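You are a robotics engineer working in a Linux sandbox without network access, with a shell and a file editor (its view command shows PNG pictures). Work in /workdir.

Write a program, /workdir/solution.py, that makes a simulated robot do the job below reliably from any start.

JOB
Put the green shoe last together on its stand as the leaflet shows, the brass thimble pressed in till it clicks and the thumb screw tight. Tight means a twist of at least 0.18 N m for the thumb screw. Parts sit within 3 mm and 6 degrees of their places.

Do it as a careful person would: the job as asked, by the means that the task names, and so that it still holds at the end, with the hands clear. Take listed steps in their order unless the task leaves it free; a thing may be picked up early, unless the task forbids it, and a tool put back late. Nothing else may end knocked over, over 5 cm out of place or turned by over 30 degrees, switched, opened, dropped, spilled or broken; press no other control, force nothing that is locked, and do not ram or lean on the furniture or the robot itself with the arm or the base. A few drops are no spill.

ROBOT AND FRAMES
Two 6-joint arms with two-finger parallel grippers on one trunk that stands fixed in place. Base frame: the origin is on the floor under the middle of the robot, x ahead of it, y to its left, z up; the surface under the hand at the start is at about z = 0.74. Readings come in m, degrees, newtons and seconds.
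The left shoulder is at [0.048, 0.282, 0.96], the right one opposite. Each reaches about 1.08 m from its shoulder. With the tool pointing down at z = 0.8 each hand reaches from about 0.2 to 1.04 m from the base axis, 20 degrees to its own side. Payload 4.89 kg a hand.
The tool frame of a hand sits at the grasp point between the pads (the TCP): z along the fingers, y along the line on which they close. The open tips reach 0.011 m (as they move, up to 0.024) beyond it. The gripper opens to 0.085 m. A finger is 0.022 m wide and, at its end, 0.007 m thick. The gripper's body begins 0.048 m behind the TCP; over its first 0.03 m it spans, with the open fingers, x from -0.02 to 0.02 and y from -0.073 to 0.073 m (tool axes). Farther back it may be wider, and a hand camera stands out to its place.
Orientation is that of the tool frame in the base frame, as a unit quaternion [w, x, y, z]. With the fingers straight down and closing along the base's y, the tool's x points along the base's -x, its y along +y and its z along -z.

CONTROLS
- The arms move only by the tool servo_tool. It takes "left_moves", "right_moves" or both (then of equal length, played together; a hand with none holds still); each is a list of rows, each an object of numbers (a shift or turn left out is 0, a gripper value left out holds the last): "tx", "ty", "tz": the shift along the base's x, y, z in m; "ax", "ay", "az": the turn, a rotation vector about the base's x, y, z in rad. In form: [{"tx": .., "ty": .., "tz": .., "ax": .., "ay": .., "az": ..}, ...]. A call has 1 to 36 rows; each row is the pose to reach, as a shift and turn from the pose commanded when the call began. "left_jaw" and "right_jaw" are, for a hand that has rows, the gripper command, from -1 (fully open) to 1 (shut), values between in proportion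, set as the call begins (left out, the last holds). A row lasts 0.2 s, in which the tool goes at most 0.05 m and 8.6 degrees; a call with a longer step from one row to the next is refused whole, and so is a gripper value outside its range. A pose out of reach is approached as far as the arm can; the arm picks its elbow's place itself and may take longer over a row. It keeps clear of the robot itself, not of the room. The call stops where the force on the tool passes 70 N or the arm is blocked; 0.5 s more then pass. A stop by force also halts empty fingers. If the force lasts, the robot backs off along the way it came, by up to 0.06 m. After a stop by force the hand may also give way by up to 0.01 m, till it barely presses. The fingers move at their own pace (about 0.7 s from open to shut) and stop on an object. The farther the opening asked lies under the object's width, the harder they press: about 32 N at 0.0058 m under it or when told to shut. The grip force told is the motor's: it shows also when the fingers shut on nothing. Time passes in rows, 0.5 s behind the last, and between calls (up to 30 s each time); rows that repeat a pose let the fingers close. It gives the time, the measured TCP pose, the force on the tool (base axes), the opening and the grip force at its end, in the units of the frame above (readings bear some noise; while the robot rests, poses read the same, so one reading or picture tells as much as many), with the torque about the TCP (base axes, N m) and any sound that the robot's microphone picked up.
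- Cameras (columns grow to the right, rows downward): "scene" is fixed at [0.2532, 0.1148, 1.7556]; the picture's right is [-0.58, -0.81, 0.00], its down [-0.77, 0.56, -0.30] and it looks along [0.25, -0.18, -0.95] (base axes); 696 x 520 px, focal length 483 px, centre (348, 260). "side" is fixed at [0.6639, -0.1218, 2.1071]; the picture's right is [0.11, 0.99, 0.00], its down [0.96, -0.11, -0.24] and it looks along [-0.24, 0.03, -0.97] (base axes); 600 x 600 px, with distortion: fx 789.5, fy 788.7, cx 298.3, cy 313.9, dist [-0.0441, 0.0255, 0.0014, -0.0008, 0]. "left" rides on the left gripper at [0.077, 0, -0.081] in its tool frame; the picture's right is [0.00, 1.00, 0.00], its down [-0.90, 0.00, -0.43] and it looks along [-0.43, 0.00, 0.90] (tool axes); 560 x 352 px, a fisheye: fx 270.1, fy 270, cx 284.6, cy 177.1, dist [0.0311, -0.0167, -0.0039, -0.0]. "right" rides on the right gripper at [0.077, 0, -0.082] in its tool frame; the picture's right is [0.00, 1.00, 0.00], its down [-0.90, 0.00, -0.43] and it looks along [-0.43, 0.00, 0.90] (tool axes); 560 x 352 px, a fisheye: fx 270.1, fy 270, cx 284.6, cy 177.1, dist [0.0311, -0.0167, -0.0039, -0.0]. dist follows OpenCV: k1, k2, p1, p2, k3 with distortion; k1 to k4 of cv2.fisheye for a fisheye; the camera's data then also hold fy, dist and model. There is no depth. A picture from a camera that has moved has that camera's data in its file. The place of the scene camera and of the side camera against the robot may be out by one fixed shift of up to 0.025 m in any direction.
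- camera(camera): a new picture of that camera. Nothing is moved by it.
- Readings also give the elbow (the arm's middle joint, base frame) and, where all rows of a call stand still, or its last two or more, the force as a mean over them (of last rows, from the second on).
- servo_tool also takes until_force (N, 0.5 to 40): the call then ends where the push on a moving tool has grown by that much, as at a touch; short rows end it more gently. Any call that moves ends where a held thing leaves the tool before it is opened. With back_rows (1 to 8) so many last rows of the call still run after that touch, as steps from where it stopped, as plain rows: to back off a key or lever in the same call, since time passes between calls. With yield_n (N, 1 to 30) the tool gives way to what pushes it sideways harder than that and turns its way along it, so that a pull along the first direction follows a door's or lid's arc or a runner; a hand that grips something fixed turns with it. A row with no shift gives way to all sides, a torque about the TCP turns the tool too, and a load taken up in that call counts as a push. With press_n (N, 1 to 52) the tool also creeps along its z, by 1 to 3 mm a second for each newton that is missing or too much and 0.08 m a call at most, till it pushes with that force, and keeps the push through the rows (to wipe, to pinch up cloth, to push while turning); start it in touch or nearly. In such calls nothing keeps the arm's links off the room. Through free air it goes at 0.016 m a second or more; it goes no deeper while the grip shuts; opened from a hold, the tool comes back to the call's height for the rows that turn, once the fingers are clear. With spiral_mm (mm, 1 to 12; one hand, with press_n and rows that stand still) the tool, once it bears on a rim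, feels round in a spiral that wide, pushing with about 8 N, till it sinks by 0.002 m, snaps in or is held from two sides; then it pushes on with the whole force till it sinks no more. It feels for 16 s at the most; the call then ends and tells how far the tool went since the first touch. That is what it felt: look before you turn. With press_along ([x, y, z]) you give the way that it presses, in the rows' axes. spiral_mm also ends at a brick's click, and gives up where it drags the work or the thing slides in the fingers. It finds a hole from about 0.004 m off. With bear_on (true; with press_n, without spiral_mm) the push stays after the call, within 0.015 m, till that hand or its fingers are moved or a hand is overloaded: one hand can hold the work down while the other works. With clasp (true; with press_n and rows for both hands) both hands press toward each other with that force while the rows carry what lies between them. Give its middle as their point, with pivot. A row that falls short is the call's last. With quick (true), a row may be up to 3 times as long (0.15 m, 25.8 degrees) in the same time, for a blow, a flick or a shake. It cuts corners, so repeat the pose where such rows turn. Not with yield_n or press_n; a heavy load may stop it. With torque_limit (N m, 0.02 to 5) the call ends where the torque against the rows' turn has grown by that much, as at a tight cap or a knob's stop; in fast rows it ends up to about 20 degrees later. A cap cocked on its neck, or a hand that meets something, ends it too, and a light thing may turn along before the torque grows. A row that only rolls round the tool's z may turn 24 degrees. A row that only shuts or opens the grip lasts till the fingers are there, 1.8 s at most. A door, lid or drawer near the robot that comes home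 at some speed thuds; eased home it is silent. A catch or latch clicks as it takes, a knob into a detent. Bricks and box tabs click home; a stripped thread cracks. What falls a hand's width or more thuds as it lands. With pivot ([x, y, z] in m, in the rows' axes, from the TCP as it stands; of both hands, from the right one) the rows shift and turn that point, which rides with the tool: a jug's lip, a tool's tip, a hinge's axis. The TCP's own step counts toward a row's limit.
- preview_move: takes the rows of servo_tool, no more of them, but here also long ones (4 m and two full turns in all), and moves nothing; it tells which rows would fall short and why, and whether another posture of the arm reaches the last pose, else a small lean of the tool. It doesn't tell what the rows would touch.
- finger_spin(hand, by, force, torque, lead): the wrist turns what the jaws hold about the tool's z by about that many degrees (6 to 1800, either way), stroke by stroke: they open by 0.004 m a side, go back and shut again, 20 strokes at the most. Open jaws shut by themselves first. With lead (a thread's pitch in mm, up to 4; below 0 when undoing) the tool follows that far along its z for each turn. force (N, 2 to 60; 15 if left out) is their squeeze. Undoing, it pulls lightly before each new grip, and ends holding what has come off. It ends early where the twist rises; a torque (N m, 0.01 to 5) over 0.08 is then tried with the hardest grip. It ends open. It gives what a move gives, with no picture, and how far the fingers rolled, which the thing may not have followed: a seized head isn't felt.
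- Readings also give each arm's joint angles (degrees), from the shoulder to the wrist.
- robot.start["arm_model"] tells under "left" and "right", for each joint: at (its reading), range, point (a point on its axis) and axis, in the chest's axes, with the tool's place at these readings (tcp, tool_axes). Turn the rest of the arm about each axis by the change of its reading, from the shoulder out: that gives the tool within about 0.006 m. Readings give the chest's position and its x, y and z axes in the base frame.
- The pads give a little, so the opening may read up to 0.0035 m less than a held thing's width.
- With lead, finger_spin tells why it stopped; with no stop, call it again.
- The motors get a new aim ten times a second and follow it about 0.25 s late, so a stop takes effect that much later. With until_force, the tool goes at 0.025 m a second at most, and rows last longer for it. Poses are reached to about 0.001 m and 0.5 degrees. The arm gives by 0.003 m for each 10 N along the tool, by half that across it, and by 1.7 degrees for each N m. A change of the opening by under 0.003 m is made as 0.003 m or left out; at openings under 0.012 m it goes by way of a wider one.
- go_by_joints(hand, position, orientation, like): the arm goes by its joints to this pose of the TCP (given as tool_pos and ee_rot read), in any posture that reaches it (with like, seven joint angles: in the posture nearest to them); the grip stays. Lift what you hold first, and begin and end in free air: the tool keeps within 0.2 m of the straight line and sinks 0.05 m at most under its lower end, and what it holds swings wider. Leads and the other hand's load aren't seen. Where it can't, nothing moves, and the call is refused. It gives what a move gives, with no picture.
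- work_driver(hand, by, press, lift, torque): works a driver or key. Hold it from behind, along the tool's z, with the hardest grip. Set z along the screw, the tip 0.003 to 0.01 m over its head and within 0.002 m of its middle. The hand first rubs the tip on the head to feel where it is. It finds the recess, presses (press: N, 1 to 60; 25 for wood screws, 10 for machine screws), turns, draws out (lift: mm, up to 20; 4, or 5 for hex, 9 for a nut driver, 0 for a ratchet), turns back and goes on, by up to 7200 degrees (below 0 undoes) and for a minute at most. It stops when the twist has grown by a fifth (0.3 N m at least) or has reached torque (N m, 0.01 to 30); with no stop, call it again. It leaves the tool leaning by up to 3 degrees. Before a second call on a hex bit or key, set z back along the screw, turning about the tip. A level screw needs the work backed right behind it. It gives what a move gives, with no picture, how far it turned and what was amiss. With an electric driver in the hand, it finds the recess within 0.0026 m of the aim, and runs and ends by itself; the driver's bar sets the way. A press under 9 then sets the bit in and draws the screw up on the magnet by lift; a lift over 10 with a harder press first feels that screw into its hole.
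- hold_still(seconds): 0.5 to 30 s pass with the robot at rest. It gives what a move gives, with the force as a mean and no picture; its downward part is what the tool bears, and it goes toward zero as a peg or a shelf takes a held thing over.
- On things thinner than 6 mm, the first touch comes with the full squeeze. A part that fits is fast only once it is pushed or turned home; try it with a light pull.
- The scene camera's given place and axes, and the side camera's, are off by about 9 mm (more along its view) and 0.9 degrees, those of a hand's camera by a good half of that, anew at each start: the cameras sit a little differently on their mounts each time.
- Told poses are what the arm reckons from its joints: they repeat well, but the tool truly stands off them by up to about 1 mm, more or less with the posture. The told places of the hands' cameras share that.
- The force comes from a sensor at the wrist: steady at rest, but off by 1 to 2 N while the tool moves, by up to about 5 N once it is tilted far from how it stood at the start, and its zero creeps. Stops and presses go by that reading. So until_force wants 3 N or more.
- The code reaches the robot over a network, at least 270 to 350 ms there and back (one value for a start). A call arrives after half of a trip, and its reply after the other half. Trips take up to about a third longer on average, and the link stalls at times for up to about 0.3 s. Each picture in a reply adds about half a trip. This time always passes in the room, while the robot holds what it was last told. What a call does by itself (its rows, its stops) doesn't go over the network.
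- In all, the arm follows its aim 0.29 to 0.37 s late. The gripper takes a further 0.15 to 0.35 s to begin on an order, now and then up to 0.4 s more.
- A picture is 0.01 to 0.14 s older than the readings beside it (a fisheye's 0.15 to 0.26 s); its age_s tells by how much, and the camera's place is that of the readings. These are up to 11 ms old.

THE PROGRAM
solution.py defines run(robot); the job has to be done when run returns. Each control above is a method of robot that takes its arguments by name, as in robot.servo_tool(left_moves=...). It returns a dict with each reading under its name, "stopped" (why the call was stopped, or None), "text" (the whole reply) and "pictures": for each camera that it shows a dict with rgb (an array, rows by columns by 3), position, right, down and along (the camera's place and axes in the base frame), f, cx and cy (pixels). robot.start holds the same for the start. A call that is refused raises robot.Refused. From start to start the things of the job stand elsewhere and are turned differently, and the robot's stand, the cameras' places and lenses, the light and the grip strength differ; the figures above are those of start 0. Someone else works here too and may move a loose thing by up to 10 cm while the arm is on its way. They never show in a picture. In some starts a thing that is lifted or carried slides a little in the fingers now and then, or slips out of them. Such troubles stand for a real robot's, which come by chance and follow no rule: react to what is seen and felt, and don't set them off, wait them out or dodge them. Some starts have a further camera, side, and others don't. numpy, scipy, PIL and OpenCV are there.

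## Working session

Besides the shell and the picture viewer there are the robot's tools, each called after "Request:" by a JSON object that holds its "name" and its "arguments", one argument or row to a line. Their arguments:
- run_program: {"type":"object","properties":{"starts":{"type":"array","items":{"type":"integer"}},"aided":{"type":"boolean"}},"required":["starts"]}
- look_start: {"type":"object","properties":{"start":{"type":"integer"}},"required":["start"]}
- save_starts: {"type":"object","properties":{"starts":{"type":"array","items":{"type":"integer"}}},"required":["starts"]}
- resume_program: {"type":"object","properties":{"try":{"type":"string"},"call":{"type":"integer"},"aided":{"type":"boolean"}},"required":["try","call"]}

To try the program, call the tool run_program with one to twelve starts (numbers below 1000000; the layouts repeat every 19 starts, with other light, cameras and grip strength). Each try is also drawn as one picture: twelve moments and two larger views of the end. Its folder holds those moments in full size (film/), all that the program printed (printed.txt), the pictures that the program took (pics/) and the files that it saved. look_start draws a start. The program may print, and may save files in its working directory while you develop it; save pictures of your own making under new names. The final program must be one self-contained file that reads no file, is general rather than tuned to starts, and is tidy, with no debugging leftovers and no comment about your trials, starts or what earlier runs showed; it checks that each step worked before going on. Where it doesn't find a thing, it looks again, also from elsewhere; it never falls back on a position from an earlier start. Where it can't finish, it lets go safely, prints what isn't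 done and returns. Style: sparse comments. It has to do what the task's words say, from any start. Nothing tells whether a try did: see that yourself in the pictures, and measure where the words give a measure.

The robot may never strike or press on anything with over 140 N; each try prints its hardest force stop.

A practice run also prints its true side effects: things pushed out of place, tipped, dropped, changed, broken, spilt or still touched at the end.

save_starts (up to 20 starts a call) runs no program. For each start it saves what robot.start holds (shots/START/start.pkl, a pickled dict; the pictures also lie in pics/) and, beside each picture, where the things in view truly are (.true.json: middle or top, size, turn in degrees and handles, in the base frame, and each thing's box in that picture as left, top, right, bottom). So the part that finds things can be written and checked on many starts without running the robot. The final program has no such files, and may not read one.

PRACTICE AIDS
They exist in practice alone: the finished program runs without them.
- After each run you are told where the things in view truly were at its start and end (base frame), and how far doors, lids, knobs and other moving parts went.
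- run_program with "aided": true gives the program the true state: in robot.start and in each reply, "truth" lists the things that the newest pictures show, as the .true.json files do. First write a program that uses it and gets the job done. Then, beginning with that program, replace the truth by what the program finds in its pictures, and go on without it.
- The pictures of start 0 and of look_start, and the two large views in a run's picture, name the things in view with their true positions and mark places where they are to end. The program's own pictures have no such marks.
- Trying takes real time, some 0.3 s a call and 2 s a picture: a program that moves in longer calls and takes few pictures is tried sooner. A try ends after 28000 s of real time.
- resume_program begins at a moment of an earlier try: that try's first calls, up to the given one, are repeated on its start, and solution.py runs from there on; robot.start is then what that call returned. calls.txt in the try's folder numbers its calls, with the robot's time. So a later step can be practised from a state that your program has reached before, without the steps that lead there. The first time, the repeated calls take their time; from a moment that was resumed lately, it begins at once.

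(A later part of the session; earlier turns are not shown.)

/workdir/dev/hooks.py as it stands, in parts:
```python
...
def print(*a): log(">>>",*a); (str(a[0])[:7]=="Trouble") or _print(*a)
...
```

```bash
cd /workdir; sed -n 1200,1605p solution.py
```

```text
    def look_closely(self, shape, guess):
        """Views from right above the thing, or from around it where the hand can't get there."""
        hand, views = hover(shape, guess), []
        if not self.can_go(hand):
            return self.look_around(shape.spot(guess))
        for turn in (np.copysign(60, tool_yaw(hand)), 0) if shape in PINS else (0,):
            self.travel(hand @ about("z", turn), gap=0.075)
            views.append(self.look())
        return views

    def close_look(self, shape, guess):
        """Follows a guess until the shape is seen from close by: its pose and the views, or None."""
        for _ in range(3):
            spot = shape.spot(guess)
            views = self.on_free_table(spot) and self.look_closely(shape, guess)
            if not views:
                return None
            guess, sure = locate(shape, views, spot, 0.05 if shape is SCREW else 0.12)
            if sure < SURE[shape]:
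                return None
            if norm(shape.spot(guess) - spot) < 0.015:
                return guess, views
        return None

    def margin(self, point):
        """How far a point lies inside the table's edges and before the leaflet, whose drawings look like the parts."""
        return min(-self.leaflet(on_table(point)), point[0] - self.front, point[1] - self.wall)

    def on_free_table(self, spot):
        return self.margin(spot) > 0.007 and off_stand(self.stand, spot) > 0

    def find_resting(self, shape):
        guesses = [pose for _, pose in search(shape, self.overview, WORK_AREA) if self.on_free_table(shape.spot(pose))]
        for guess in guesses[:4]:
            if shape is SCREW:
                guess, sure = locate(shape, self.look_around(shape.spot(guess)), shape.spot(guess), 0.03)
                if sure < 0.25:
                    continue
            found = self.close_look(shape, guess)
            if found:
                return found
        return None

    def other_parts(self, shape):
        """What is in place, and the loose parts that a green one might be mistaken for."""
        loose = [other for other in GRIPS if shape in GRIPS and other is not shape and other not in self.placed]
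        finds = [(other, find) for other in loose for find in search(other, self.overview, WORK_AREA)[:1]]
        return self.beside(shape) + [(other, pose) for other, (score, pose) in finds if score > 0.72]

    def examine(self, shape, points):
        """Looks for a thing in any attitude at these points: its pose and the views, or None."""
        best, others = (max(0.7 * SURE[shape], 0.3), None, None), self.other_parts(shape)
        for point in points:
            views = self.look_around(point)
            if len(views) > 1:
                pose, sure = identify(shape, views, point, self.seat(shape), others)
                if sure > best[0] and self.margin(shape.spot(pose)) > 0.004:
                    best = sure, pose, views
            if best[0] > 0.55:
                break
        _, pose, views = best
        return views and (rests_on_table(shape, pose) and self.close_look(shape, pose) or (pose, views))

    def find_astray(self, shape):
        moved = shape in self.astray
        near, spread = (self.astray[shape], 0.18) if moved else (self.stand[:3, 3], 0.25)
        points = stray_points(shape, self.overview, WORK_AREA, near, spread, self.other_parts(shape), moved)
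        return self.examine(shape, [point for point in points if self.margin(point) > -0.005][:3])

    def find(self, shape):
        """The thing's pose and the views that show it."""
        ways = self.find_resting, self.find_astray
        for way in ways[::-1] if shape in self.astray else ways:
            found = way(shape)
            if found:
                return found
        raise Trouble(f"the {shape.name} wasn't found")

    # ------------------------------------------------------------ taking up and putting down

    def reach_for(self, shape, hand, width, slack=0.005):
        """Comes down on a thing among others, and closes on it."""
        self.failed_grasps.append(hand)
        back = hand @ BACK
        self.travel(at_height(back, max(back[2, 3], self.clear_height(back))), gap=min(width + 0.012, 0.085))
        if self.arm.feel(back, 6, 0.005):
            raise Trouble(f"something is in the way to the {shape.name}")
        self.close_on(shape, hand, width, slack)

    def close_on(self, shape, hand, width, slack=0.005):
        if self.arm.feel(hand, 6):
            raise Trouble(f"something is in the way to the {shape.name}")
        self.arm.jaws(0)
        if self.arm.empty or not width - slack < self.arm.gap < width + 0.005:
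            self.arm.jaws(width + 0.012)
            raise Trouble(f"the fingers missed the {shape.name}")
        self.failed_grasps.clear()

    def is_untried(self, hand):
        steps = (difference(hand, other) for other in self.failed_grasps)
        return all(norm(step[:3]) > 0.012 or norm(step[3:]) > 18 * DEG for step in steps)

    def check_load(self):
        if self.arm.empty:
            raise Trouble(f"the {self.load.name} slipped out of the fingers")

    def lift(self, shape, pose):
        self.astray.pop(shape, None)
        self.load, self.grip = shape, inv(self.arm.pose) @ pose
        self.arm.move(raised(self.arm.pose, 0.015), step=0.005)
        self.check_load()

    def let_go(self):
        self.arm.jaws(min(self.arm.gap + 0.013, 0.085))
        self.load = None
        self.arm.move(self.arm.pose @ frame((0, 0, -0.035)), step=0.012)
        self.rise()

    def free_lane(self, spot, enough):
        """The nearest strip of table with enough room for a thing and the slanting hand behind it."""
        xs, ys = np.arange(self.front + 0.1, self.stand[0, 3] + 0.01, 0.02), np.arange(self.wall + 0.24, 0.15, 0.02)
        lanes = [level((x, y, TABLE_Z), yaw) for x, y, yaw in box(xs, ys, (90, 55, 125, -55, -90))]
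        strip = np.outer(np.linspace(-0.01, 0.08, 6), (1, 0, 0))
        lanes.sort(key=lambda lane: 0.05 * norm((lane[:3, 3] - spot)[:2]) - min(*self.room(carry(lane, strip)), enough))
        for lane in lanes:
            slant, upright = (lane @ tool((ahead, 0, 0.03), 0, pitch) for ahead, pitch in ((0.04, -45), (0, 0)))
            hands = slant @ BACK, slant, upright
            if abs(wrist_turn(slant)) < 135 and all(map(self.has_room, hands)) and self.arm.can_reach(*hands):
                return Laying(lane, self.has_room)
        raise Trouble("there is no room on the table")

    def put_down(self, laying):
        """Lays the load in the lane and returns its pose as it was let go."""
        shape, (hand, _) = self.load, laying.best(self.load, self.grip, self.arm.gap)
        self.convey(raised(hand, 0.015))
        self.arm.feel(raised(hand, -0.002), 4, 0.002)
        self.check_load()
        self.astray[shape] = shape.spot(hand @ self.grip)
        self.let_go()
        return hand @ self.grip

    def lay_out(self, shape, pose, heights, enough):
        """Takes up a thing however it lies and lays it on bare table as it should lie."""
        laying = self.free_lane(shape.spot(pose), enough)
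        options = [(hand, width) for _, hand, width in grasps(shape, pose, heights, laying)
                   if self.wall_room(hand @ BACK) > 0 and self.is_untried(hand)]
        for hand, width in options[:60]:
            if self.arm.can_reach(hand @ BACK, hand):
                self.reach_for(shape, hand, width, slack=width)
                self.lift(shape, pose)
                return self.put_down(laying)
        self.failed_grasps.clear()
        raise Trouble(f"the {shape.name} can't be grasped")

    def handy_grasp(self, shape, pose, heights):
        """The grasp from which a thing can go straight to its place, if it lies so."""
        if shape in GRIPS:
            hand = grasp_pose(GRIPS[shape], pose)
            if abs(wrist_turn(self.seat(shape) @ inv(pose) @ hand)) > 160:
                hand = grasp_pose(GRIPS[shape], pose, 180)
            free = crowding(hand, GRIPS[shape].width, heights) < 100
        else:
            hand = slanted_grasp(shape, pose)
            free = crowding(hand, PINS[shape].width, heights) < 5 and abs(wrist_turn(hand)) < 150
        handy = free and rests_on_table(shape, pose) and self.is_untried(hand) and self.has_room(hand @ BACK)
        return hand if handy and self.arm.can_reach(hand @ BACK, hand) else None

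    def is_seated(self, shape, pose):
        seat = self.seat(shape)
        miss = carry(pose, shape.middle) - carry(seat, shape.middle)
        if shape in PINS:
            return norm(miss[:2]) < 0.004 and abs(miss[2]) < 0.02 and pose[2, 2] > np.cos(12 * DEG)
        turn = difference(pose, seat)[3:] / DEG
        return (norm(miss[:2]) < (0.007 if shape is FOREPART else 0.0025) and abs(miss[2]) < 0.0025
                and norm(turn[:2]) < 3 and abs(turn[2]) < 6)

    def fetch(self, shape):
        """Takes a thing up, ready to go to its place. False if it turns out to be there already."""
        pose, views = self.find(shape)
        if self.is_seated(shape, pose):
            self.astray.pop(shape, None)
            self.placed[shape] = pose
            return False
        for enough in (0.06 if shape in PINS else 0.08, 0.08, 0.09, 0.1):
            self.room = room_map(views + self.overview, (shape, pose), self.front)
            views += best_views(self.overview, shape.spot(pose), 3)
            heights = height_map(shape, pose, views, self.stand, self.beside(shape), self.leaflet)
            hand = self.handy_grasp(shape, pose, heights)
            if hand is not None:
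                self.failed_grasps.append(hand)
                (self.take_pin if shape in PINS else self.take_part)(shape, pose, hand)
                return True
            laid = self.lay_out(shape, pose, heights, enough)
            found = (self.close_look(shape, shape.resting(shape.spot(laid), shape.yaw(laid)))
                     or self.examine(shape, [carry(laid, shape.middle)]))
            if not found:
                raise Trouble(f"the {shape.name} didn't stay as it was laid")
            pose, views = found
        raise Trouble(f"the {shape.name} doesn't lie handy")

    # ------------------------------------------------------------ the green parts

    def watch_load(self):
        """Keeps track of a part that slides or swings in the fingers."""
        self.check_load()
        view = self.look()
        contact = view.hand @ frame((0, 0, reach(view.gap) - 0.003))
        pose, share = refit(self.load, [view], view.hand @ self.grip, SLIDES[self.load], contact)
        if share < 0.35:
            raise Trouble(f"the {self.load.name} sits askew in the fingers")
        self.grip = inv(view.hand) @ pose

    def take_part(self, shape, pose, hand):
        self.travel(at_height(hand, HOVER_Z), gap=GRIPS[shape].width + 0.018)
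        self.close_on(shape, hand, GRIPS[shape].width)
        self.lift(shape, fit(shape, [self.look()], pose, (2, 2, 0.1, 0.2, 0.2, 3))[0])
        self.arm.move(raised(hand, 0.03), step=0.015)
        self.watch_load()

    def height_over(self, seat):
        return (carry(self.arm.pose @ self.grip, self.load.skin) - carry(seat, self.load.skin))[:, 2].max()

    def lower_home(self, seat):
        """Lowers the held part till it bears, feeling round if it catches; True if it got all the way down."""
        for feel_round in (False, True, False):
            if feel_round:
                self.arm.press(10, spiral_mm=3)
            else:
                self.arm.feel(raised(self.arm.pose, -self.height_over(seat) - 0.004), 6, 0.002)
            self.watch_load()
            if self.height_over(seat) < 0.003:
                return True
        return False

    def fit_part(self, shape):
        if self.fetch(shape):
            seat = self.seat(shape)
            # The instep block comes down a little toward the toe, to pass the heel's front edge.
            way_in = seat @ frame((0, 0.002 * (shape is INSTEP), 0))
            self.convey(raised(way_in @ inv(self.grip), 0.042))
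            for _ in range(2):
                self.watch_load()
                if not self.arm.feel(raised(way_in @ inv(self.grip), GRIPS[shape].way + 0.004), 6):
                    self.arm.settle(raised(seat @ inv(self.grip), GRIPS[shape].way + 0.002))
                if self.lower_home(seat):
                    break
                self.arm.move(raised(self.arm.pose, 0.04 - (self.arm.pose @ self.grip - seat)[2, 3]), step=0.005)
            else:
                raise Trouble(f"the {shape.name} didn't go home")
            self.placed[shape] = seat
            self.let_go()
        self.inspect()
        if shape is INSTEP:
            self.survey()

    def misfit(self, shape):
        """How far the ends of a part lie off their places."""
        ends = shape.pieces[[0, -1]].mean(1)
        return norm((carry(self.placed[shape], ends) - carry(self.stand, ends))[:, :2], axis=1).max()

    def centre_last(self):
        """Shifts the last back onto the white line: tightening the screw tends to turn it."""
        self.inspect()
        for _ in range(4):
            shape = max(FOREPART, HEEL, key=self.misfit)
            if self.misfit(shape) < 0.0015:
                break
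            hand, home = (grasp_pose(WAISTS[shape], pose) for pose in (self.placed[shape], self.stand))
            turn = wrap(shape.yaw(self.stand) - shape.yaw(self.placed[shape]))
            home = tool((*home[:2, 3], hand[2, 3]), tool_yaw(hand) + turn)
            self.travel(raised(hand, 0.07), gap=0.072)
            self.close_on(shape, hand, WAISTS[shape].width)
            self.arm.feel(home, 12, 0.001)
            self.let_go()
            self.placed[shape] = self.stand.copy()
            self.inspect()
        if max(map(self.misfit, (FOREPART, HEEL))) > 0.0028:
            raise Trouble("the last lies off the white line")
        self.centred = True

    # ------------------------------------------------------------ thimble and screw

    def take_pin(self, shape, pose, hand):
        width = PINS[shape].width
        self.travel(raised(hand @ frame((0, 0, -0.03)), 0.02), gap=width + 0.014)
        self.arm.move(hand @ frame((0, 0, -0.02)))
        self.close_on(shape, hand, width)
        self.lift(shape, pose)
        self.grip[1, 3] = 0

    def set_pin(self, shape):
        if shape in self.placed or not self.fetch(shape):
            return
        seat, pin = self.seat(shape), PINS[shape]
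        slant = tool((0, 0, 0), 0, -np.arctan2(self.grip[0, 2], -self.grip[2, 2]) / DEG)
        entry = frame(seat[:3, 3] + pin.length * UP - carry(slant, self.grip[:3, 3])) @ slant
        self.convey(raised(entry, 0.015))
        self.check_load()
        self.arm.settle(raised(entry, 0.002))
        self.arm.feel(raised(entry, -pin.depth), 4, 0.002)
        for options in ({}, {"spiral_mm": 4}):
            if self.arm.pose[2, 3] > entry[2, 3] - 0.006:
                self.arm.press(8, **options)
        self.check_load()
        if self.arm.pose[2, 3] > entry[2, 3] - 0.006:
            raise Trouble(f"the {shape.name} didn't find its hole")
        self.placed[shape] = seat
        self.let_go()

    def head_height(self, shape):
        """Feels for the pin's head with shut fingers and stays on it."""
        mouth = self.seat(shape)[:3, 3]
        self.travel(tool(mouth + 0.07 * UP), gap=0)
        if not self.arm.feel(tool(mouth + (0.004 + reach(0)) * UP), 4, 0.002):
            self.astray[shape] = self.placed.pop(shape)[:3, 3]
            raise Trouble(f"the {shape.name} isn't in its hole")
        return self.arm.pose[2, 3] - reach(0) - mouth[2]

    def press_thimble(self):
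        self.set_pin(THIMBLE)
        self.head_height(THIMBLE)
        for force in (12, 20, 28, 36, 44):
            self.arm.press(force, 8)
            if any(sound in self.arm.reply["text"].partition("heard")[2] for sound in ("snap", "click")):
                break
        else:
            if self.arm.pose[2, 3] - reach(0) - self.seat(THIMBLE)[2, 3] > 0.0086:
                raise Trouble("the thimble didn't click")
        self.clicked = True
        self.rise()
        self.inspect()

    def tighten_screw(self):
        self.set_pin(SCREW)
        mouth = self.seat(SCREW)[:3, 3]
        for twist in TWISTS:
            height = self.head_height(SCREW)
            self.arm.move(tool(mouth + 0.06 * UP), gap=0.04)
            self.close_on(SCREW, tool(mouth + (height - 0.011 + reach(0.026)) * UP), 0.026)
            self.arm.reply = spin = self.robot.finger_spin(hand="right", by=1200, lead=1, torque=twist)
            self.rise()
            if "rose to the torque" in spin["text"]:
                break
        else:
            raise Trouble("the thumb screw doesn't get tight")
        height = self.head_height(SCREW)
        self.rise()
        if height > 0.018:
            raise Trouble("the thumb screw is jammed")
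        self.tight = True

    # ------------------------------------------------------------ the whole

    def steps_left(self):
        steps = [(self.stand is not None, "stand found", self.calibrate),
                 *((part in self.placed, f"{part.name} in its place", partial(self.fit_part, part)) for part in GRIPS),
                 (self.clicked, "thimble pressed in", self.press_thimble),
                 (self.tight, "thumb screw tight", self.tighten_screw),
                 (self.centred, "last centred on the stand", self.centre_last)]
        return {name: step for done, name, step in steps if not done}

    def free_hand(self):
        shape = self.load
        if shape and self.arm.empty:
            self.load, self.astray[shape] = None, self.arm.pose[:3, 3]
            self.arm.jaws(0.04 if shape in PINS else 0.085)
        if self.load:
            self.put_down(self.free_lane(self.arm.pose[:3, 3], 0.08))
        self.rise()

    def work(self, troubles):
        if not self.overview:
            self.make_room()
            self.survey(1)
        self.free_hand()
        self.survey(troubles % 2)
        if self.placed:
            self.inspect()
        while steps := self.steps_left():
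            next(iter(steps.values()))()

    def withdraw(self):
        with suppress(Trouble, self.robot.Refused):
            self.free_hand()
        if self.load:
            self.arm.feel(at_height(self.arm.pose, TABLE_Z), 4)
            self.let_go()
        if self.arm.pose[2, 3] < 1.0:
            self.travel(tool((0.40, -0.3, 1.0)), gap=0.085)


def run(robot):
    job = Job(robot)
    for troubles in range(MOST_TROUBLES):
        try:
            job.work(troubles)
            break
        except (Trouble, robot.Refused) as trouble:
            print(f"Trouble: {trouble}")
    try:
        job.withdraw()
    except (Trouble, robot.Refused) as trouble:
        print(f"Trouble: {trouble}")
    left = job.steps_left()
    print("Not done: " + ", ".join(left) if left else "The last is put together.")
```

Request:
{"name": "run_program", "arguments": {
  "starts": [130,131,132,133,134,135,136,137,138,139,140,141],
  "aided": false
}}

```text
start 130: the program ran to its end; ended at 854 s after 297 calls; force stops 0; side effects: none; picture: runs/042_start130/film.png
truly, at the start (base frame, m): last stand middle [0.45, -0.103, 0.757], turned -176.0 degrees; last forepart middle [0.465, -0.474, 0.762], turned -138.0 degrees; last heel middle [0.306, -0.01, 0.77], turned -62.0 degrees; instep block middle [0.578, 0.009, 0.753], turned 61.0 degrees; last thimble middle [0.412, 0.064, 0.749], turned 117.0 degrees; thumb screw middle [0.557, -0.155, 0.749], turned -168.0 degrees; toe cap middle [0.532, 0.18, 0.757], turned -90.0 degrees; leaflet middle [0.734, -0.19, 0.873], turned -90.0 degrees; side panel middle [0.457, 0.136, 0.757], turned -90.0 degrees; side panel middle [0.457, 0.224, 0.757], turned 90.0 degrees; overlay board middle [0.445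, 0.18, 0.748], turned -90.0 degrees; eyestay middle [0.4, 0.18, 0.757], turned 0.0 degrees; leaflet middle [0.734, 0.42, 0.873], turned -90.0 degrees; eyestay middle [0.35, 0.18, 0.757], turned 0.0 degrees; parts block middle [0.33, -0.19, 0.761], turned -90.0 degrees
truly, at the end (base frame, m): last stand middle [0.45, -0.103, 0.757], turned -176.0 degrees; last forepart middle [0.455, -0.143, 0.78], turned -176.0 degrees; last heel middle [0.446, -0.038, 0.788], turned -175.0 degrees; instep block middle [0.448, -0.101, 0.804], turned -175.0 degrees; last thimble middle [0.446, -0.035, 0.81], turned 91.0 degrees; thumb screw middle [0.447, -0.095, 0.809], turned 116.0 degrees; parts block middle [0.33, -0.19, 0.761], turned -90.0 degrees; mesh vamp middle [0.44, 0.67, 0.759], turned -90.0 degrees; vamp rest middle [0.435, 0.67, 0.748], turned -90.0 degrees; stitching pallet middle [0.44, 0.42, 0.752], turned -90.0 degrees; clamp button middle [0.28, 0.36, 0.746], turned -90.0 degrees; leaflet middle [0.734, -0.19, 0.873], turned -90.0 degrees; leaflet middle [0.734, 0.42, 0.873], turned -90.0 degrees; side panel middle [0.457, 0.224, 0.757], turned 90.0 degrees
The last is put together.

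start 131: the program ran to its end; ended at 1048 s after 382 calls; force stops 0; side effects: none; picture: runs/042_start131/film.png
truly, at the start (base frame, m): last stand middle [0.525, -0.09, 0.757], turned -180.0 degrees; last forepart middle [0.447, -0.338, 0.762], turned -65.0 degrees; last heel middle [0.361, 0.044, 0.77], turned -67.0 degrees; instep block middle [0.561, 0.096, 0.753], turned -93.0 degrees; last thimble middle [0.302, -0.177, 0.749], turned 84.0 degrees; thumb screw middle [0.64, -0.008, 0.749], turned 3.0 degrees; side panel middle [0.507, 0.236, 0.757], turned -90.0 degrees; leaflet middle [0.784, -0.09, 0.873], turned -90.0 degrees; toe cap middle [0.582, 0.28, 0.757], turned -90.0 degrees; eyestay middle [0.45, 0.28, 0.757], turned 0.0 degrees; overlay board middle [0.495, 0.28, 0.748], turned -90.0 degrees; side panel middle [0.507, 0.324, 0.757], turned 90.0 degrees; eyestay middle [0.4, 0.28, 0.757], turned 0.0 degrees; parts block middle [0.38, -0.09, 0.761], turned -90.0 degrees
truly, at the end (base frame, m): last stand middle [0.525, -0.09, 0.757], turned -180.0 degrees; last forepart middle [0.527, -0.13, 0.78], turned 179.0 degrees; last heel middle [0.526, -0.025, 0.788], turned -180.0 degrees; instep block middle [0.524, -0.088, 0.804], turned 180.0 degrees; last thimble middle [0.526, -0.022, 0.81], turned 93.0 degrees; thumb screw middle [0.523, -0.082, 0.809], turned 165.0 degrees; parts block middle [0.38, -0.09, 0.761], turned -90.0 degrees; stitching pallet middle [0.49, 0.52, 0.752], turned -90.0 degrees; clamp button middle [0.33, 0.46, 0.746], turned -90.0 degrees; mesh vamp middle [0.49, 0.77, 0.759], turned -90.0 degrees; side panel middle [0.507, 0.324, 0.757], turned 90.0 degrees; vamp rest middle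 [0.485, 0.77, 0.748], turned -90.0 degrees; eyestay middle [0.4, 0.28, 0.757], turned 0.0 degrees; eyestay middle [0.45, 0.28, 0.757], turned 0.0 degrees; overlay board middle [0.495, 0.28, 0.748], turned -90.0 degrees; toe cap middle [0.582, 0.28, 0.757], turned -90.0 degrees
Trouble: the hand was stopped: stopped in row 14 (right hand): the held thing left the tool; the commanded pose is now the measured one
The last is put together.

start 132: the program ran to its end; ended at 1183 s after 475 calls; force stops 0; side effects: none; picture: runs/042_start132/film.png
truly, at the start (base frame, m): last stand middle [0.562, -0.129, 0.757], turned 171.0 degrees; last forepart middle [0.379, -0.335, 0.762], turned -118.0 degrees; last heel middle [0.372, 0.025, 0.77], turned 65.0 degrees; instep block middle [0.485, 0.063, 0.753], turned -60.0 degrees; last thimble middle [0.504, 0.134, 0.749], turned 82.0 degrees; thumb screw middle [0.559, -0.493, 0.749], turned -72.0 degrees; side panel middle [0.507, 0.186, 0.757], turned -90.0 degrees; toe cap middle [0.582, 0.23, 0.757], turned -90.0 degrees; eyestay middle [0.45, 0.23, 0.757], turned 0.0 degrees; side panel middle [0.507, 0.274, 0.757], turned 90.0 degrees; overlay board middle [0.495, 0.23, 0.748], turned -90.0 degrees; eyestay middle [0.4, 0.23, 0.757], turned 0.0 degrees; parts block middle [0.38, -0.14, 0.761], turned -90.0 degrees; leaflet middle [0.775, -0.13, 0.873], turned -91.0 degrees
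truly, at the end (base frame, m): last stand middle [0.562, -0.129, 0.757], turned 171.0 degrees; last forepart middle [0.558, -0.169, 0.78], turned 172.0 degrees; last heel middle [0.571, -0.065, 0.788], turned 171.0 degrees; instep block middle [0.561, -0.127, 0.804], turned 172.0 degrees; last thimble middle [0.572, -0.062, 0.81], turned -29.0 degrees; thumb screw middle [0.56, -0.121, 0.809], turned 74.0 degrees; parts block middle [0.38, -0.14, 0.761], turned -90.0 degrees; stitching pallet middle [0.49, 0.47, 0.752], turned -90.0 degrees; clamp button middle [0.33, 0.41, 0.746], turned -90.0 degrees; mesh vamp middle [0.49, 0.72, 0.759], turned -90.0 degrees; vamp rest middle [0.485, 0.72, 0.748], turned -90.0 degrees; side panel middle [0.507, 0.274, 0.757], turned 90.0 degrees; eyestay middle [0.4, 0.23, 0.757], turned 0.0 degrees; leaflet middle [0.775, -0.13, 0.873], turned -91.0 degrees; eyestay middle [0.45, 0.23, 0.757], turned 0.0 degrees
Trouble: the fingers missed the instep block
Trouble: the hand was stopped: stopped in row 4 (right hand): the held thing left the tool; the commanded pose is now the measured one
Trouble: the hand was stopped: stopped in row 13 (right hand): the held thing left the tool; the commanded pose is now the measured one
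Trouble: the hand was stopped: stopped in row 8 (right hand): the held thing left the tool; the commanded pose is now the measured one
The last is put together.

start 133: the program ran to its end; ended at 804 s after 277 calls; force stops 0; side effects: none; picture: runs/042_start133/film.png
truly, at the start (base frame, m): last stand middle [0.543, -0.076, 0.757], turned 170.0 degrees; last forepart middle [0.394, -0.321, 0.762], turned 54.0 degrees; last heel middle [0.381, 0.085, 0.77], turned 62.0 degrees; instep block middle [0.343, 0.189, 0.753], turned -136.0 degrees; last thimble middle [0.33, -0.127, 0.749], turned -171.0 degrees; thumb screw middle [0.482, 0.125, 0.749], turned -180.0 degrees; side panel middle [0.507, 0.286, 0.757], turned -90.0 degrees; toe cap middle [0.582, 0.33, 0.757], turned -90.0 degrees; overlay board middle [0.495, 0.33, 0.748], turned -90.0 degrees; side panel middle [0.507, 0.374, 0.757], turned 90.0 degrees; eyestay middle [0.45, 0.33, 0.757], turned 0.0 degrees; leaflet middle [0.763, -0.048, 0.873], turned -93.0 degrees; eyestay middle [0.4, 0.33, 0.757], turned 0.0 degrees; parts block middle [0.38, -0.04, 0.761], turned -90.0 degrees
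truly, at the end (base frame, m): last stand middle [0.543, -0.076, 0.757], turned 170.0 degrees; last forepart middle [0.539, -0.115, 0.78], turned 170.0 degrees; last heel middle [0.555, -0.012, 0.788], turned 170.0 degrees; instep block middle [0.542, -0.073, 0.804], turned 171.0 degrees; last thimble middle [0.556, -0.009, 0.81], turned 87.0 degrees; thumb screw middle [0.542, -0.067, 0.809], turned 149.0 degrees; clamp button middle [0.33, 0.51, 0.746], turned -90.0 degrees; stitching pallet middle [0.49, 0.57, 0.752], turned -90.0 degrees; parts block middle [0.38, -0.04, 0.761], turned -90.0 degrees; side panel middle [0.507, 0.374, 0.757], turned 90.0 degrees; eyestay middle [0.4, 0.33, 0.757], turned 0.0 degrees; eyestay middle [0.45, 0.33, 0.757], turned 0.0 degrees; overlay board middle [0.495, 0.33, 0.748], turned -90.0 degrees; toe cap middle [0.582, 0.33, 0.757], turned -90.0 degrees; mesh vamp middle [0.49, 0.82, 0.759], turned -90.0 degrees; side panel middle [0.507, 0.286, 0.757], turned -90.0 degrees
The last is put together.

start 134: the program ran to its end; ended at 1040 s after 400 calls; force stops 0; side effects: none; picture: runs/042_start134/film.png
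truly, at the start (base frame, m): last stand middle [0.475, -0.09, 0.757], turned -180.0 degrees; last forepart middle [0.386, -0.363, 0.762], turned 38.0 degrees; last heel middle [0.291, 0.109, 0.77], turned 10.0 degrees; instep block middle [0.5, 0.122, 0.753], turned -55.0 degrees; last thimble middle [0.383, 0.07, 0.749], turned -151.0 degrees; thumb screw middle [0.26, -0.055, 0.749], turned 148.0 degrees; toe cap middle [0.532, 0.28, 0.757], turned -90.0 degrees; side panel middle [0.457, 0.324, 0.757], turned 90.0 degrees; leaflet middle [0.663, -0.12, 0.873], turned -91.0 degrees; side panel middle [0.457, 0.236, 0.757], turned -90.0 degrees; overlay board middle [0.445, 0.28, 0.748], turned -90.0 degrees; eyestay middle [0.4, 0.28, 0.757], turned 0.0 degrees; eyestay middle [0.35, 0.28, 0.757], turned 0.0 degrees; leaflet middle [0.733, 0.52, 0.873], turned -90.0 degrees; stitching pallet middle [0.44, 0.52, 0.752], turned -90.0 degrees; clamp button middle [0.28, 0.46, 0.746], turned -90.0 degrees
truly, at the end (base frame, m): last stand middle [0.475, -0.09, 0.757], turned -180.0 degrees; last forepart middle [0.476, -0.13, 0.78], turned 180.0 degrees; last heel middle [0.474, -0.026, 0.788], turned -180.0 degrees; instep block middle [0.473, -0.089, 0.804], turned 180.0 degrees; last thimble middle [0.475, -0.023, 0.81], turned 88.0 degrees; thumb screw middle [0.472, -0.082, 0.809], turned -102.0 degrees; stitching pallet middle [0.44, 0.52, 0.752], turned -90.0 degrees; parts block middle [0.33, -0.09, 0.761], turned -90.0 degrees; clamp button middle [0.28, 0.46, 0.746], turned -90.0 degrees; leaflet middle [0.663, -0.12, 0.873], turned -91.0 degrees; mesh vamp middle [0.44, 0.77, 0.759], turned -90.0 degrees; side panel middle [0.457, 0.324, 0.757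], turned 90.0 degrees; vamp rest middle [0.435, 0.77, 0.748], turned -90.0 degrees; leaflet middle [0.733, 0.52, 0.873], turned -90.0 degrees; eyestay middle [0.4, 0.28, 0.757], turned 0.0 degrees; eyestay middle [0.35, 0.28, 0.757], turned 0.0 degrees
Trouble: the hand was stopped: stopped in row 11 (right hand): the held thing left the tool; the commanded pose is now the measured one
Trouble: the hand was stopped: stopped in row 6 (right hand): the held thing left the tool; the commanded pose is now the measured one
The last is put together.

start 135: the program ran to its end; ended at 854 s after 302 calls; force stops 0; side effects: none; picture: runs/042_start135/film.png
truly, at the start (base frame, m): last stand middle [0.469, -0.046, 0.757], turned -177.0 degrees; last forepart middle [0.403, -0.276, 0.762], turned -101.0 degrees; last heel middle [0.31, 0.095, 0.77], turned -112.0 degrees; instep block middle [0.486, 0.153, 0.753], turned -18.0 degrees; last thimble middle [0.239, -0.019, 0.749], turned 157.0 degrees; thumb screw middle [0.294, -0.182, 0.749], turned -98.0 degrees; side panel middle [0.457, 0.286, 0.757], turned -90.0 degrees; toe cap middle [0.532, 0.33, 0.757], turned -90.0 degrees; overlay board middle [0.445, 0.33, 0.748], turned -90.0 degrees; eyestay middle [0.4, 0.33, 0.757], turned 0.0 degrees; side panel middle [0.457, 0.374, 0.757], turned 90.0 degrees; leaflet middle [0.734, -0.04, 0.873], turned -90.0 degrees; eyestay middle [0.35, 0.33, 0.757], turned 0.0 degrees; parts block middle [0.33, -0.04, 0.761], turned -90.0 degrees
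truly, at the end (base frame, m): last stand middle [0.469, -0.046, 0.757], turned -177.0 degrees; last forepart middle [0.473, -0.086, 0.78], turned -177.0 degrees; last heel middle [0.467, 0.018, 0.788], turned -177.0 degrees; instep block middle [0.468, -0.045, 0.804], turned -177.0 degrees; last thimble middle [0.467, 0.021, 0.81], turned 86.0 degrees; thumb screw middle [0.466, -0.039, 0.809], turned 116.0 degrees; stitching pallet middle [0.44, 0.57, 0.752], turned -90.0 degrees; clamp button middle [0.28, 0.51, 0.746], turned -90.0 degrees; side panel middle [0.457, 0.374, 0.757], turned 90.0 degrees; parts block middle [0.33, -0.04, 0.761], turned -90.0 degrees; eyestay middle [0.4, 0.33, 0.757], turned 0.0 degrees; eyestay middle [0.35, 0.33, 0.757], turned 0.0 degrees; overlay board middle [0.445, 0.33, 0.748], turned -90.0 degrees; toe cap middle [0.532, 0.33, 0.757], turned -90.0 degrees; leaflet middle [0.734, 0.57, 0.873], turned -90.0 degrees; side panel middle [0.457, 0.286, 0.757], turned -90.0 degrees
The last is put together.

start 136: the program ran to its end; ended at 828 s after 285 calls; force stops 0; side effects: none; picture: runs/042_start136/film.png
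truly, at the start (base frame, m): last stand middle [0.565, -0.12, 0.757], turned -179.0 degrees; last forepart middle [0.633, -0.389, 0.762], turned 65.0 degrees; last heel middle [0.436, -0.007, 0.77], turned -32.0 degrees; instep block middle [0.666, 0.087, 0.753], turned -115.0 degrees; last thimble middle [0.475, -0.084, 0.749], turned -17.0 degrees; thumb screw middle [0.677, 0.006, 0.749], turned -18.0 degrees; side panel middle [0.557, 0.186, 0.757], turned -90.0 degrees; eyestay middle [0.5, 0.23, 0.757], turned 0.0 degrees; overlay board middle [0.545, 0.23, 0.748], turned -90.0 degrees; eyestay middle [0.45, 0.23, 0.757], turned 0.0 degrees; side panel middle [0.557, 0.274, 0.757], turned 90.0 degrees; toe cap middle [0.632, 0.23, 0.757], turned -90.0 degrees; leaflet middle [0.834, -0.14, 0.873], turned -90.0 degrees; clamp button middle [0.38, 0.41, 0.746], turned -90.0 degrees; parts block middle [0.43, -0.14, 0.761], turned -90.0 degrees; stitching pallet middle [0.54, 0.47, 0.752], turned -90.0 degrees
truly, at the end (base frame, m): last stand middle [0.565, -0.12, 0.757], turned -179.0 degrees; last forepart middle [0.568, -0.16, 0.78], turned -179.0 degrees; last heel middle [0.563, -0.056, 0.788], turned -179.0 degrees; instep block middle [0.564, -0.118, 0.804], turned -179.0 degrees; last thimble middle [0.564, -0.053, 0.81], turned 102.0 degrees; thumb screw middle [0.562, -0.112, 0.809], turned 135.0 degrees; parts block middle [0.43, -0.14, 0.761], turned -90.0 degrees; clamp button middle [0.38, 0.41, 0.746], turned -90.0 degrees; stitching pallet middle [0.54, 0.47, 0.752], turned -90.0 degrees; mesh vamp middle [0.54, 0.72, 0.759], turned -90.0 degrees; vamp rest middle [0.535, 0.72, 0.748], turned -90.0 degrees; side panel middle [0.557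, 0.274, 0.757], turned 90.0 degrees; eyestay middle [0.45, 0.23, 0.757], turned 0.0 degrees
The last is put together.

start 137: the program ran to its end; ended at 1160 s after 432 calls; force stops 0; side effects: none; picture: runs/042_start137/film.png
truly, at the start (base frame, m): last stand middle [0.501, -0.04, 0.757], turned 179.0 degrees; last forepart middle [0.467, -0.363, 0.762], turned 99.0 degrees; last heel middle [0.382, 0.1, 0.77], turned -13.0 degrees; instep block middle [0.598, 0.178, 0.753], turned 163.0 degrees; last thimble middle [0.629, 0.023, 0.749], turned -22.0 degrees; thumb screw middle [0.294, 0.115, 0.749], turned -146.0 degrees; leaflet middle [0.783, 0.57, 0.873], turned -90.0 degrees; toe cap middle [0.582, 0.33, 0.757], turned -90.0 degrees; side panel middle [0.507, 0.374, 0.757], turned 90.0 degrees; side panel middle [0.507, 0.286, 0.757], turned -90.0 degrees; overlay board middle [0.495, 0.33, 0.748], turned -90.0 degrees; eyestay middle [0.45, 0.33, 0.757], turned 0.0 degrees; leaflet middle [0.784, -0.04, 0.873], turned -90.0 degrees; stitching pallet middle [0.49, 0.57, 0.752], turned -90.0 degrees; eyestay middle [0.4, 0.33, 0.757], turned 0.0 degrees
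truly, at the end (base frame, m): last stand middle [0.501, -0.04, 0.757], turned 179.0 degrees; last forepart middle [0.502, -0.079, 0.78], turned 179.0 degrees; last heel middle [0.502, 0.025, 0.788], turned 179.0 degrees; instep block middle [0.499, -0.037, 0.804], turned 179.0 degrees; last thimble middle [0.503, 0.028, 0.81], turned 88.0 degrees; thumb screw middle [0.498, -0.031, 0.809], turned -24.0 degrees; clamp button middle [0.33, 0.51, 0.746], turned -90.0 degrees; stitching pallet middle [0.49, 0.57, 0.752], turned -90.0 degrees; parts block middle [0.378, -0.039, 0.761], turned -91.0 degrees; side panel middle [0.507, 0.374, 0.757], turned 90.0 degrees; eyestay middle [0.4, 0.33, 0.757], turned 0.0 degrees; eyestay middle [0.45, 0.33, 0.757], turned 0.0 degrees; overlay board middle [0.495, 0.33, 0.748], turned -90.0 degrees; toe cap middle [0.582, 0.33, 0.757], turned -90.0 degrees; mesh vamp middle [0.49, 0.82, 0.759], turned -90.0 degrees; side panel middle [0.507, 0.286, 0.757], turned -90.0 degrees
Trouble: the thumb screw isn't in its hole
Trouble: the fingers missed the thumb screw
The last is put together.

start 138: the program ran to its end; ended at 1024 s after 381 calls; force stops 0; side effects: none; picture: runs/042_start138/film.png
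truly, at the start (base frame, m): last stand middle [0.563, -0.067, 0.757], turned -166.0 degrees; last forepart middle [0.508, -0.307, 0.762], turned 33.0 degrees; last heel middle [0.37, 0.127, 0.77], turned -147.0 degrees; instep block middle [0.366, -0.143, 0.753], turned 171.0 degrees; last thimble middle [0.476, 0.113, 0.749], turned -112.0 degrees; thumb screw middle [0.32, 0.014, 0.749], turned -167.0 degrees; leaflet middle [0.774, -0.042, 0.873], turned -89.0 degrees; side panel middle [0.507, 0.286, 0.757], turned -90.0 degrees; toe cap middle [0.582, 0.33, 0.757], turned -90.0 degrees; side panel middle [0.507, 0.374, 0.757], turned 90.0 degrees; eyestay middle [0.45, 0.33, 0.757], turned 0.0 degrees; overlay board middle [0.495, 0.33, 0.748], turned -90.0 degrees; eyestay middle [0.4, 0.33, 0.757], turned 0.0 degrees; parts block middle [0.38, -0.04, 0.761], turned -90.0 degrees; stitching pallet middle [0.49, 0.57, 0.752], turned -90.0 degrees; leaflet middle [0.784, 0.57, 0.873], turned -90.0 degrees
truly, at the end (base frame, m): last stand middle [0.563, -0.067, 0.757], turned -166.0 degrees; last forepart middle [0.575, -0.106, 0.78], turned -166.0 degrees; last heel middle [0.547, -0.006, 0.788], turned -165.0 degrees; instep block middle [0.561, -0.067, 0.804], turned -165.0 degrees; last thimble middle [0.547, -0.003, 0.81], turned 131.0 degrees; thumb screw middle [0.559, -0.061, 0.809], turned 106.0 degrees; clamp button middle [0.33, 0.51, 0.746], turned -90.0 degrees; stitching pallet middle [0.49, 0.57, 0.752], turned -90.0 degrees; parts block middle [0.38, -0.04, 0.761], turned -90.0 degrees; side panel middle [0.507, 0.374, 0.757], turned 90.0 degrees; eyestay middle [0.4, 0.33, 0.757], turned 0.0 degrees; eyestay middle [0.45, 0.33, 0.757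], turned 0.0 degrees; overlay board middle [0.495, 0.33, 0.748], turned -90.0 degrees; toe cap middle [0.582, 0.33, 0.757], turned -90.0 degrees; mesh vamp middle [0.49, 0.82, 0.759], turned -90.0 degrees; side panel middle [0.507, 0.286, 0.757], turned -90.0 degrees
Trouble: the hand was stopped: stopped in row 8 (right hand): the held thing left the tool; the commanded pose is now the measured one
Trouble: the hand bears on something
The last is put together.

start 139: the program ran to its end; ended at 835 s after 301 calls; force stops 0; side effects: none; picture: runs/042_start139/film.png
truly, at the start (base frame, m): last stand middle [0.542, -0.031, 0.757], turned 15.0 degrees; last forepart middle [0.42, -0.299, 0.762], turned -89.0 degrees; last heel middle [0.393, 0.17, 0.77], turned -104.0 degrees; instep block middle [0.694, 0.193, 0.753], turned 26.0 degrees; last thimble middle [0.394, -0.165, 0.749], turned 178.0 degrees; thumb screw middle [0.391, -0.198, 0.749], turned 101.0 degrees; leaflet middle [0.784, 0.57, 0.873], turned -90.0 degrees; toe cap middle [0.582, 0.33, 0.757], turned -90.0 degrees; side panel middle [0.507, 0.374, 0.757], turned 90.0 degrees; side panel middle [0.507, 0.286, 0.757], turned -90.0 degrees; leaflet middle [0.76, -0.145, 0.873], turned -94.0 degrees; overlay board middle [0.495, 0.33, 0.748], turned -90.0 degrees; eyestay middle [0.45, 0.33, 0.757], turned 0.0 degrees; stitching pallet middle [0.49, 0.57, 0.752], turned -90.0 degrees; eyestay middle [0.4, 0.33, 0.757], turned 0.0 degrees; parts block middle [0.371, -0.072, 0.761], turned -53.0 degrees
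truly, at the end (base frame, m): last stand middle [0.542, -0.031, 0.757], turned 15.0 degrees; last forepart middle [0.53, 0.007, 0.78], turned 15.0 degrees; last heel middle [0.559, -0.094, 0.788], turned 15.0 degrees; instep block middle [0.544, -0.032, 0.804], turned 15.0 degrees; last thimble middle [0.559, -0.097, 0.81], turned 90.0 degrees; thumb screw middle [0.547, -0.038, 0.809], turned 163.0 degrees; stitching pallet middle [0.49, 0.57, 0.752], turned -90.0 degrees; parts block middle [0.371, -0.072, 0.761], turned -53.0 degrees; side panel middle [0.507, 0.374, 0.757], turned 90.0 degrees; eyestay middle [0.4, 0.33, 0.757], turned 0.0 degrees; eyestay middle [0.45, 0.33, 0.757], turned 0.0 degrees; overlay board middle [0.495, 0.33, 0.748], turned -90.0 degrees; toe cap middle [0.582, 0.33, 0.757], turned -90.0 degrees; mesh vamp middle [0.49, 0.82, 0.759], turned -90.0 degrees; side panel middle [0.507, 0.286, 0.757], turned -90.0 degrees; vamp rest middle [0.485, 0.82, 0.748], turned -90.0 degrees
The last is put together.

start 140: the program ran to its end; ended at 757 s after 266 calls; force stops 0; side effects: none; picture: runs/042_start140/film.png
truly, at the start (base frame, m): last stand middle [0.505, -0.006, 0.757], turned -170.0 degrees; last forepart middle [0.472, -0.299, 0.762], turned 131.0 degrees; last heel middle [0.299, 0.167, 0.77], turned 152.0 degrees; instep block middle [0.515, 0.191, 0.753], turned 73.0 degrees; last thimble middle [0.328, 0.017, 0.749], turned 2.0 degrees; thumb screw middle [0.274, -0.196, 0.749], turned 166.0 degrees; toe cap middle [0.532, 0.33, 0.757], turned -90.0 degrees; leaflet middle [0.734, 0.57, 0.873], turned -90.0 degrees; side panel middle [0.457, 0.374, 0.757], turned 90.0 degrees; side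 panel middle [0.457, 0.286, 0.757], turned -90.0 degrees; overlay board middle [0.445, 0.33, 0.748], turned -90.0 degrees; leaflet middle [0.713, -0.015, 0.873], turned -86.0 degrees; eyestay middle [0.4, 0.33, 0.757], turned 0.0 degrees; stitching pallet middle [0.44, 0.57, 0.752], turned -90.0 degrees; eyestay middle [0.35, 0.33, 0.757], turned 0.0 degrees; parts block middle [0.3, -0.03, 0.761], turned -73.0 degrees
truly, at the end (base frame, m): last stand middle [0.505, -0.006, 0.757], turned -170.0 degrees; last forepart middle [0.514, -0.046, 0.78], turned -170.0 degrees; last heel middle [0.493, 0.057, 0.788], turned -170.0 degrees; instep block middle [0.503, -0.006, 0.804], turned -170.0 degrees; last thimble middle [0.493, 0.06, 0.81], turned 93.0 degrees; thumb screw middle [0.501, 0.0, 0.809], turned 154.0 degrees; stitching pallet middle [0.44, 0.57, 0.752], turned -90.0 degrees; clamp button middle [0.28, 0.51, 0.746], turned -90.0 degrees; side panel middle [0.457, 0.374, 0.757], turned 90.0 degrees; parts block middle [0.3, -0.03, 0.761], turned -73.0 degrees; eyestay middle [0.4, 0.33, 0.757], turned 0.0 degrees; eyestay middle [0.35, 0.33, 0.757], turned 0.0 degrees; overlay board middle [0.445, 0.33, 0.748], turned -90.0 degrees; toe cap middle [0.532, 0.33, 0.757], turned -90.0 degrees; leaflet middle [0.734, 0.57, 0.873], turned -90.0 degrees; side panel middle [0.457, 0.286, 0.757], turned -90.0 degrees
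The last is put together.

start 141: the program ran to its end; ended at 874 s after 317 calls; force stops 0; side effects: none; picture: runs/042_start141/film.png
truly, at the start (base frame, m): last stand middle [0.542, -0.053, 0.757], turned 179.0 degrees; last forepart middle [0.457, -0.374, 0.762], turned -93.0 degrees; last heel middle [0.415, 0.102, 0.77], turned 157.0 degrees; instep block middle [0.542, 0.17, 0.753], turned 116.0 degrees; last thimble middle [0.513, -0.243, 0.749], turned -14.0 degrees; thumb screw middle [0.437, -0.021, 0.749], turned -43.0 degrees; side panel middle [0.507, 0.286, 0.757], turned -90.0 degrees; toe cap middle [0.582, 0.33, 0.757], turned -90.0 degrees; leaflet middle [0.753, -0.127, 0.873], turned -94.0 degrees; overlay board middle [0.495, 0.33, 0.748], turned -90.0 degrees; eyestay middle [0.45, 0.33, 0.757], turned 0.0 degrees; side panel middle [0.507, 0.374, 0.757], turned 90.0 degrees; parts block middle [0.38, -0.04, 0.761], turned -90.0 degrees; eyestay middle [0.4, 0.33, 0.757], turned 0.0 degrees
truly, at the end (base frame, m): last stand middle [0.542, -0.053, 0.757], turned 179.0 degrees; last forepart middle [0.543, -0.093, 0.78], turned 179.0 degrees; last heel middle [0.543, 0.012, 0.788], turned 178.0 degrees; instep block middle [0.54, -0.051, 0.804], turned 179.0 degrees; last thimble middle [0.544, 0.015, 0.81], turned 92.0 degrees; thumb screw middle [0.539, -0.045, 0.809], turned 110.0 degrees; clamp button middle [0.33, 0.51, 0.746], turned -90.0 degrees; stitching pallet middle [0.49, 0.57, 0.752], turned -90.0 degrees; parts block middle [0.38, -0.04, 0.761], turned -90.0 degrees; side panel middle [0.507, 0.374, 0.757], turned 90.0 degrees; eyestay middle [0.4, 0.33, 0.757], turned 0.0 degrees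; eyestay middle [0.45, 0.33, 0.757], turned 0.0 degrees; overlay board middle [0.495, 0.33, 0.748], turned -90.0 degrees; toe cap middle [0.582, 0.33, 0.757], turned -90.0 degrees; mesh vamp middle [0.49, 0.82, 0.759], turned -90.0 degrees; side panel middle [0.507, 0.286, 0.757], turned -90.0 degrees
Trouble: the fingers missed the thimble
The last is put together.
```

```bash
cd /workdir; cat > /tmp/chk.py <<'P'
import numpy as np
D={130:[(.45,-.103,-176),(.455,-.143,-176),(.446,-.038,-175),(.448,-.101,-175),(.446,-.035),(.447,-.095)],
131:[(.525,-.09,-180),(.527,-.13,179),(.526,-.025,-180),(.524,-.088,180),(.526,-.022),(.523,-.082)],
132:[(.562,-.129,171),(.558,-.169,172),(.571,-.065,171),(.561,-.127,172),(.572,-.062),(.56,-.121)],
133:[(.543,-.076,170),(.539,-.115,170),(.555,-.012,170),(.542,-.073,171),(.556,-.009),(.542,-.067)],
134:[(.475,-.09,-180),(.476,-.13,180),(.474,-.026,-180),(.473,-.089,180),(.475,-.023),(.472,-.082)],
135:[(.469,-.046,-177),(.473,-.086,-177),(.467,.018,-177),(.468,-.045,-177),(.467,.021),(.466,-.039)],
136:[(.565,-.12,-179),(.568,-.16,-179),(.563,-.056,-179),(.564,-.118,-179),(.564,-.053),(.562,-.112)],
137:[(.501,-.04,179),(.502,-.079,179),(.502,.025,179),(.499,-.037,179),(.503,.028),(.498,-.031)],
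138:[(.563,-.067,-166),(.575,-.106,-166),(.547,-.006,-165),(.561,-.067,-165),(.547,-.003),(.559,-.061)],
139:[(.542,-.031,15),(.53,.007,15),(.559,-.094,15),(.544,-.032,15),(.559,-.097),(.547,-.038)],
140:[(.505,-.006,-170),(.514,-.046,-170),(.493,.057,-170),(.503,-.006,-170),(.493,.06),(.501,0)],
141:[(.542,-.053,179),(.543,-.093,179),(.543,.012,178),(.54,-.051,179),(.544,.015),(.539,-.045)]}
W=np.array([(-2,40),(0,-65),(1.5,-2),(-.2,-68),(2.8,-7.8)])
for k,(s,*p) in D.items():
    a=np.radians(s[2]);R=np.array([[np.cos(a),np.sin(a)],[-np.sin(a),np.cos(a)]])
    e=[np.linalg.norm(R@(np.array(q[:2])-s[:2])*1e3-w) for q,w in zip(p,W)]
    print(k,np.round(e,1))
P
python /tmp/chk.py; ls runs/042_start138; grep -n -i -E "click|snap|thud|crack" runs/042_start1*/calls.txt | head -5; head -5 runs/042_start138/calls.txt | cut -c1-300
```

```text
130 [0.3 0.6 0.4 0.6 0.5]
131 [0.  1.  0.5 0.8 0.8]
132 [0.3 1.2 0.3 0.8 0.5]
133 [1.2 0.7 0.8 1.  0.9]
134 [1.  1.4 1.1 1.  0.3]
135 [0.2 1.7 1.1 1.6 0.7]
136 [0.3 1.3 0.5 1.  0.3]
137 [1.1 0.1 1.1 0.6 1.2]
138 [0.8 2.1 1.6 2.  1.1]
139 [0.3 0.3 0.5 0.5 0.3]
140 [1.  1.2 1.7 1.1 1.2]
141 [0.3 0.1 0.5 0.6 0.4]
calls.txt
film
film.png
pics
printed.txt
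solution.py
1 1.7 s servo_tool
2 3.5 s servo_tool
3 6.6 s servo_tool
4 9.2 s servo_tool
5 9.6 s camera
```

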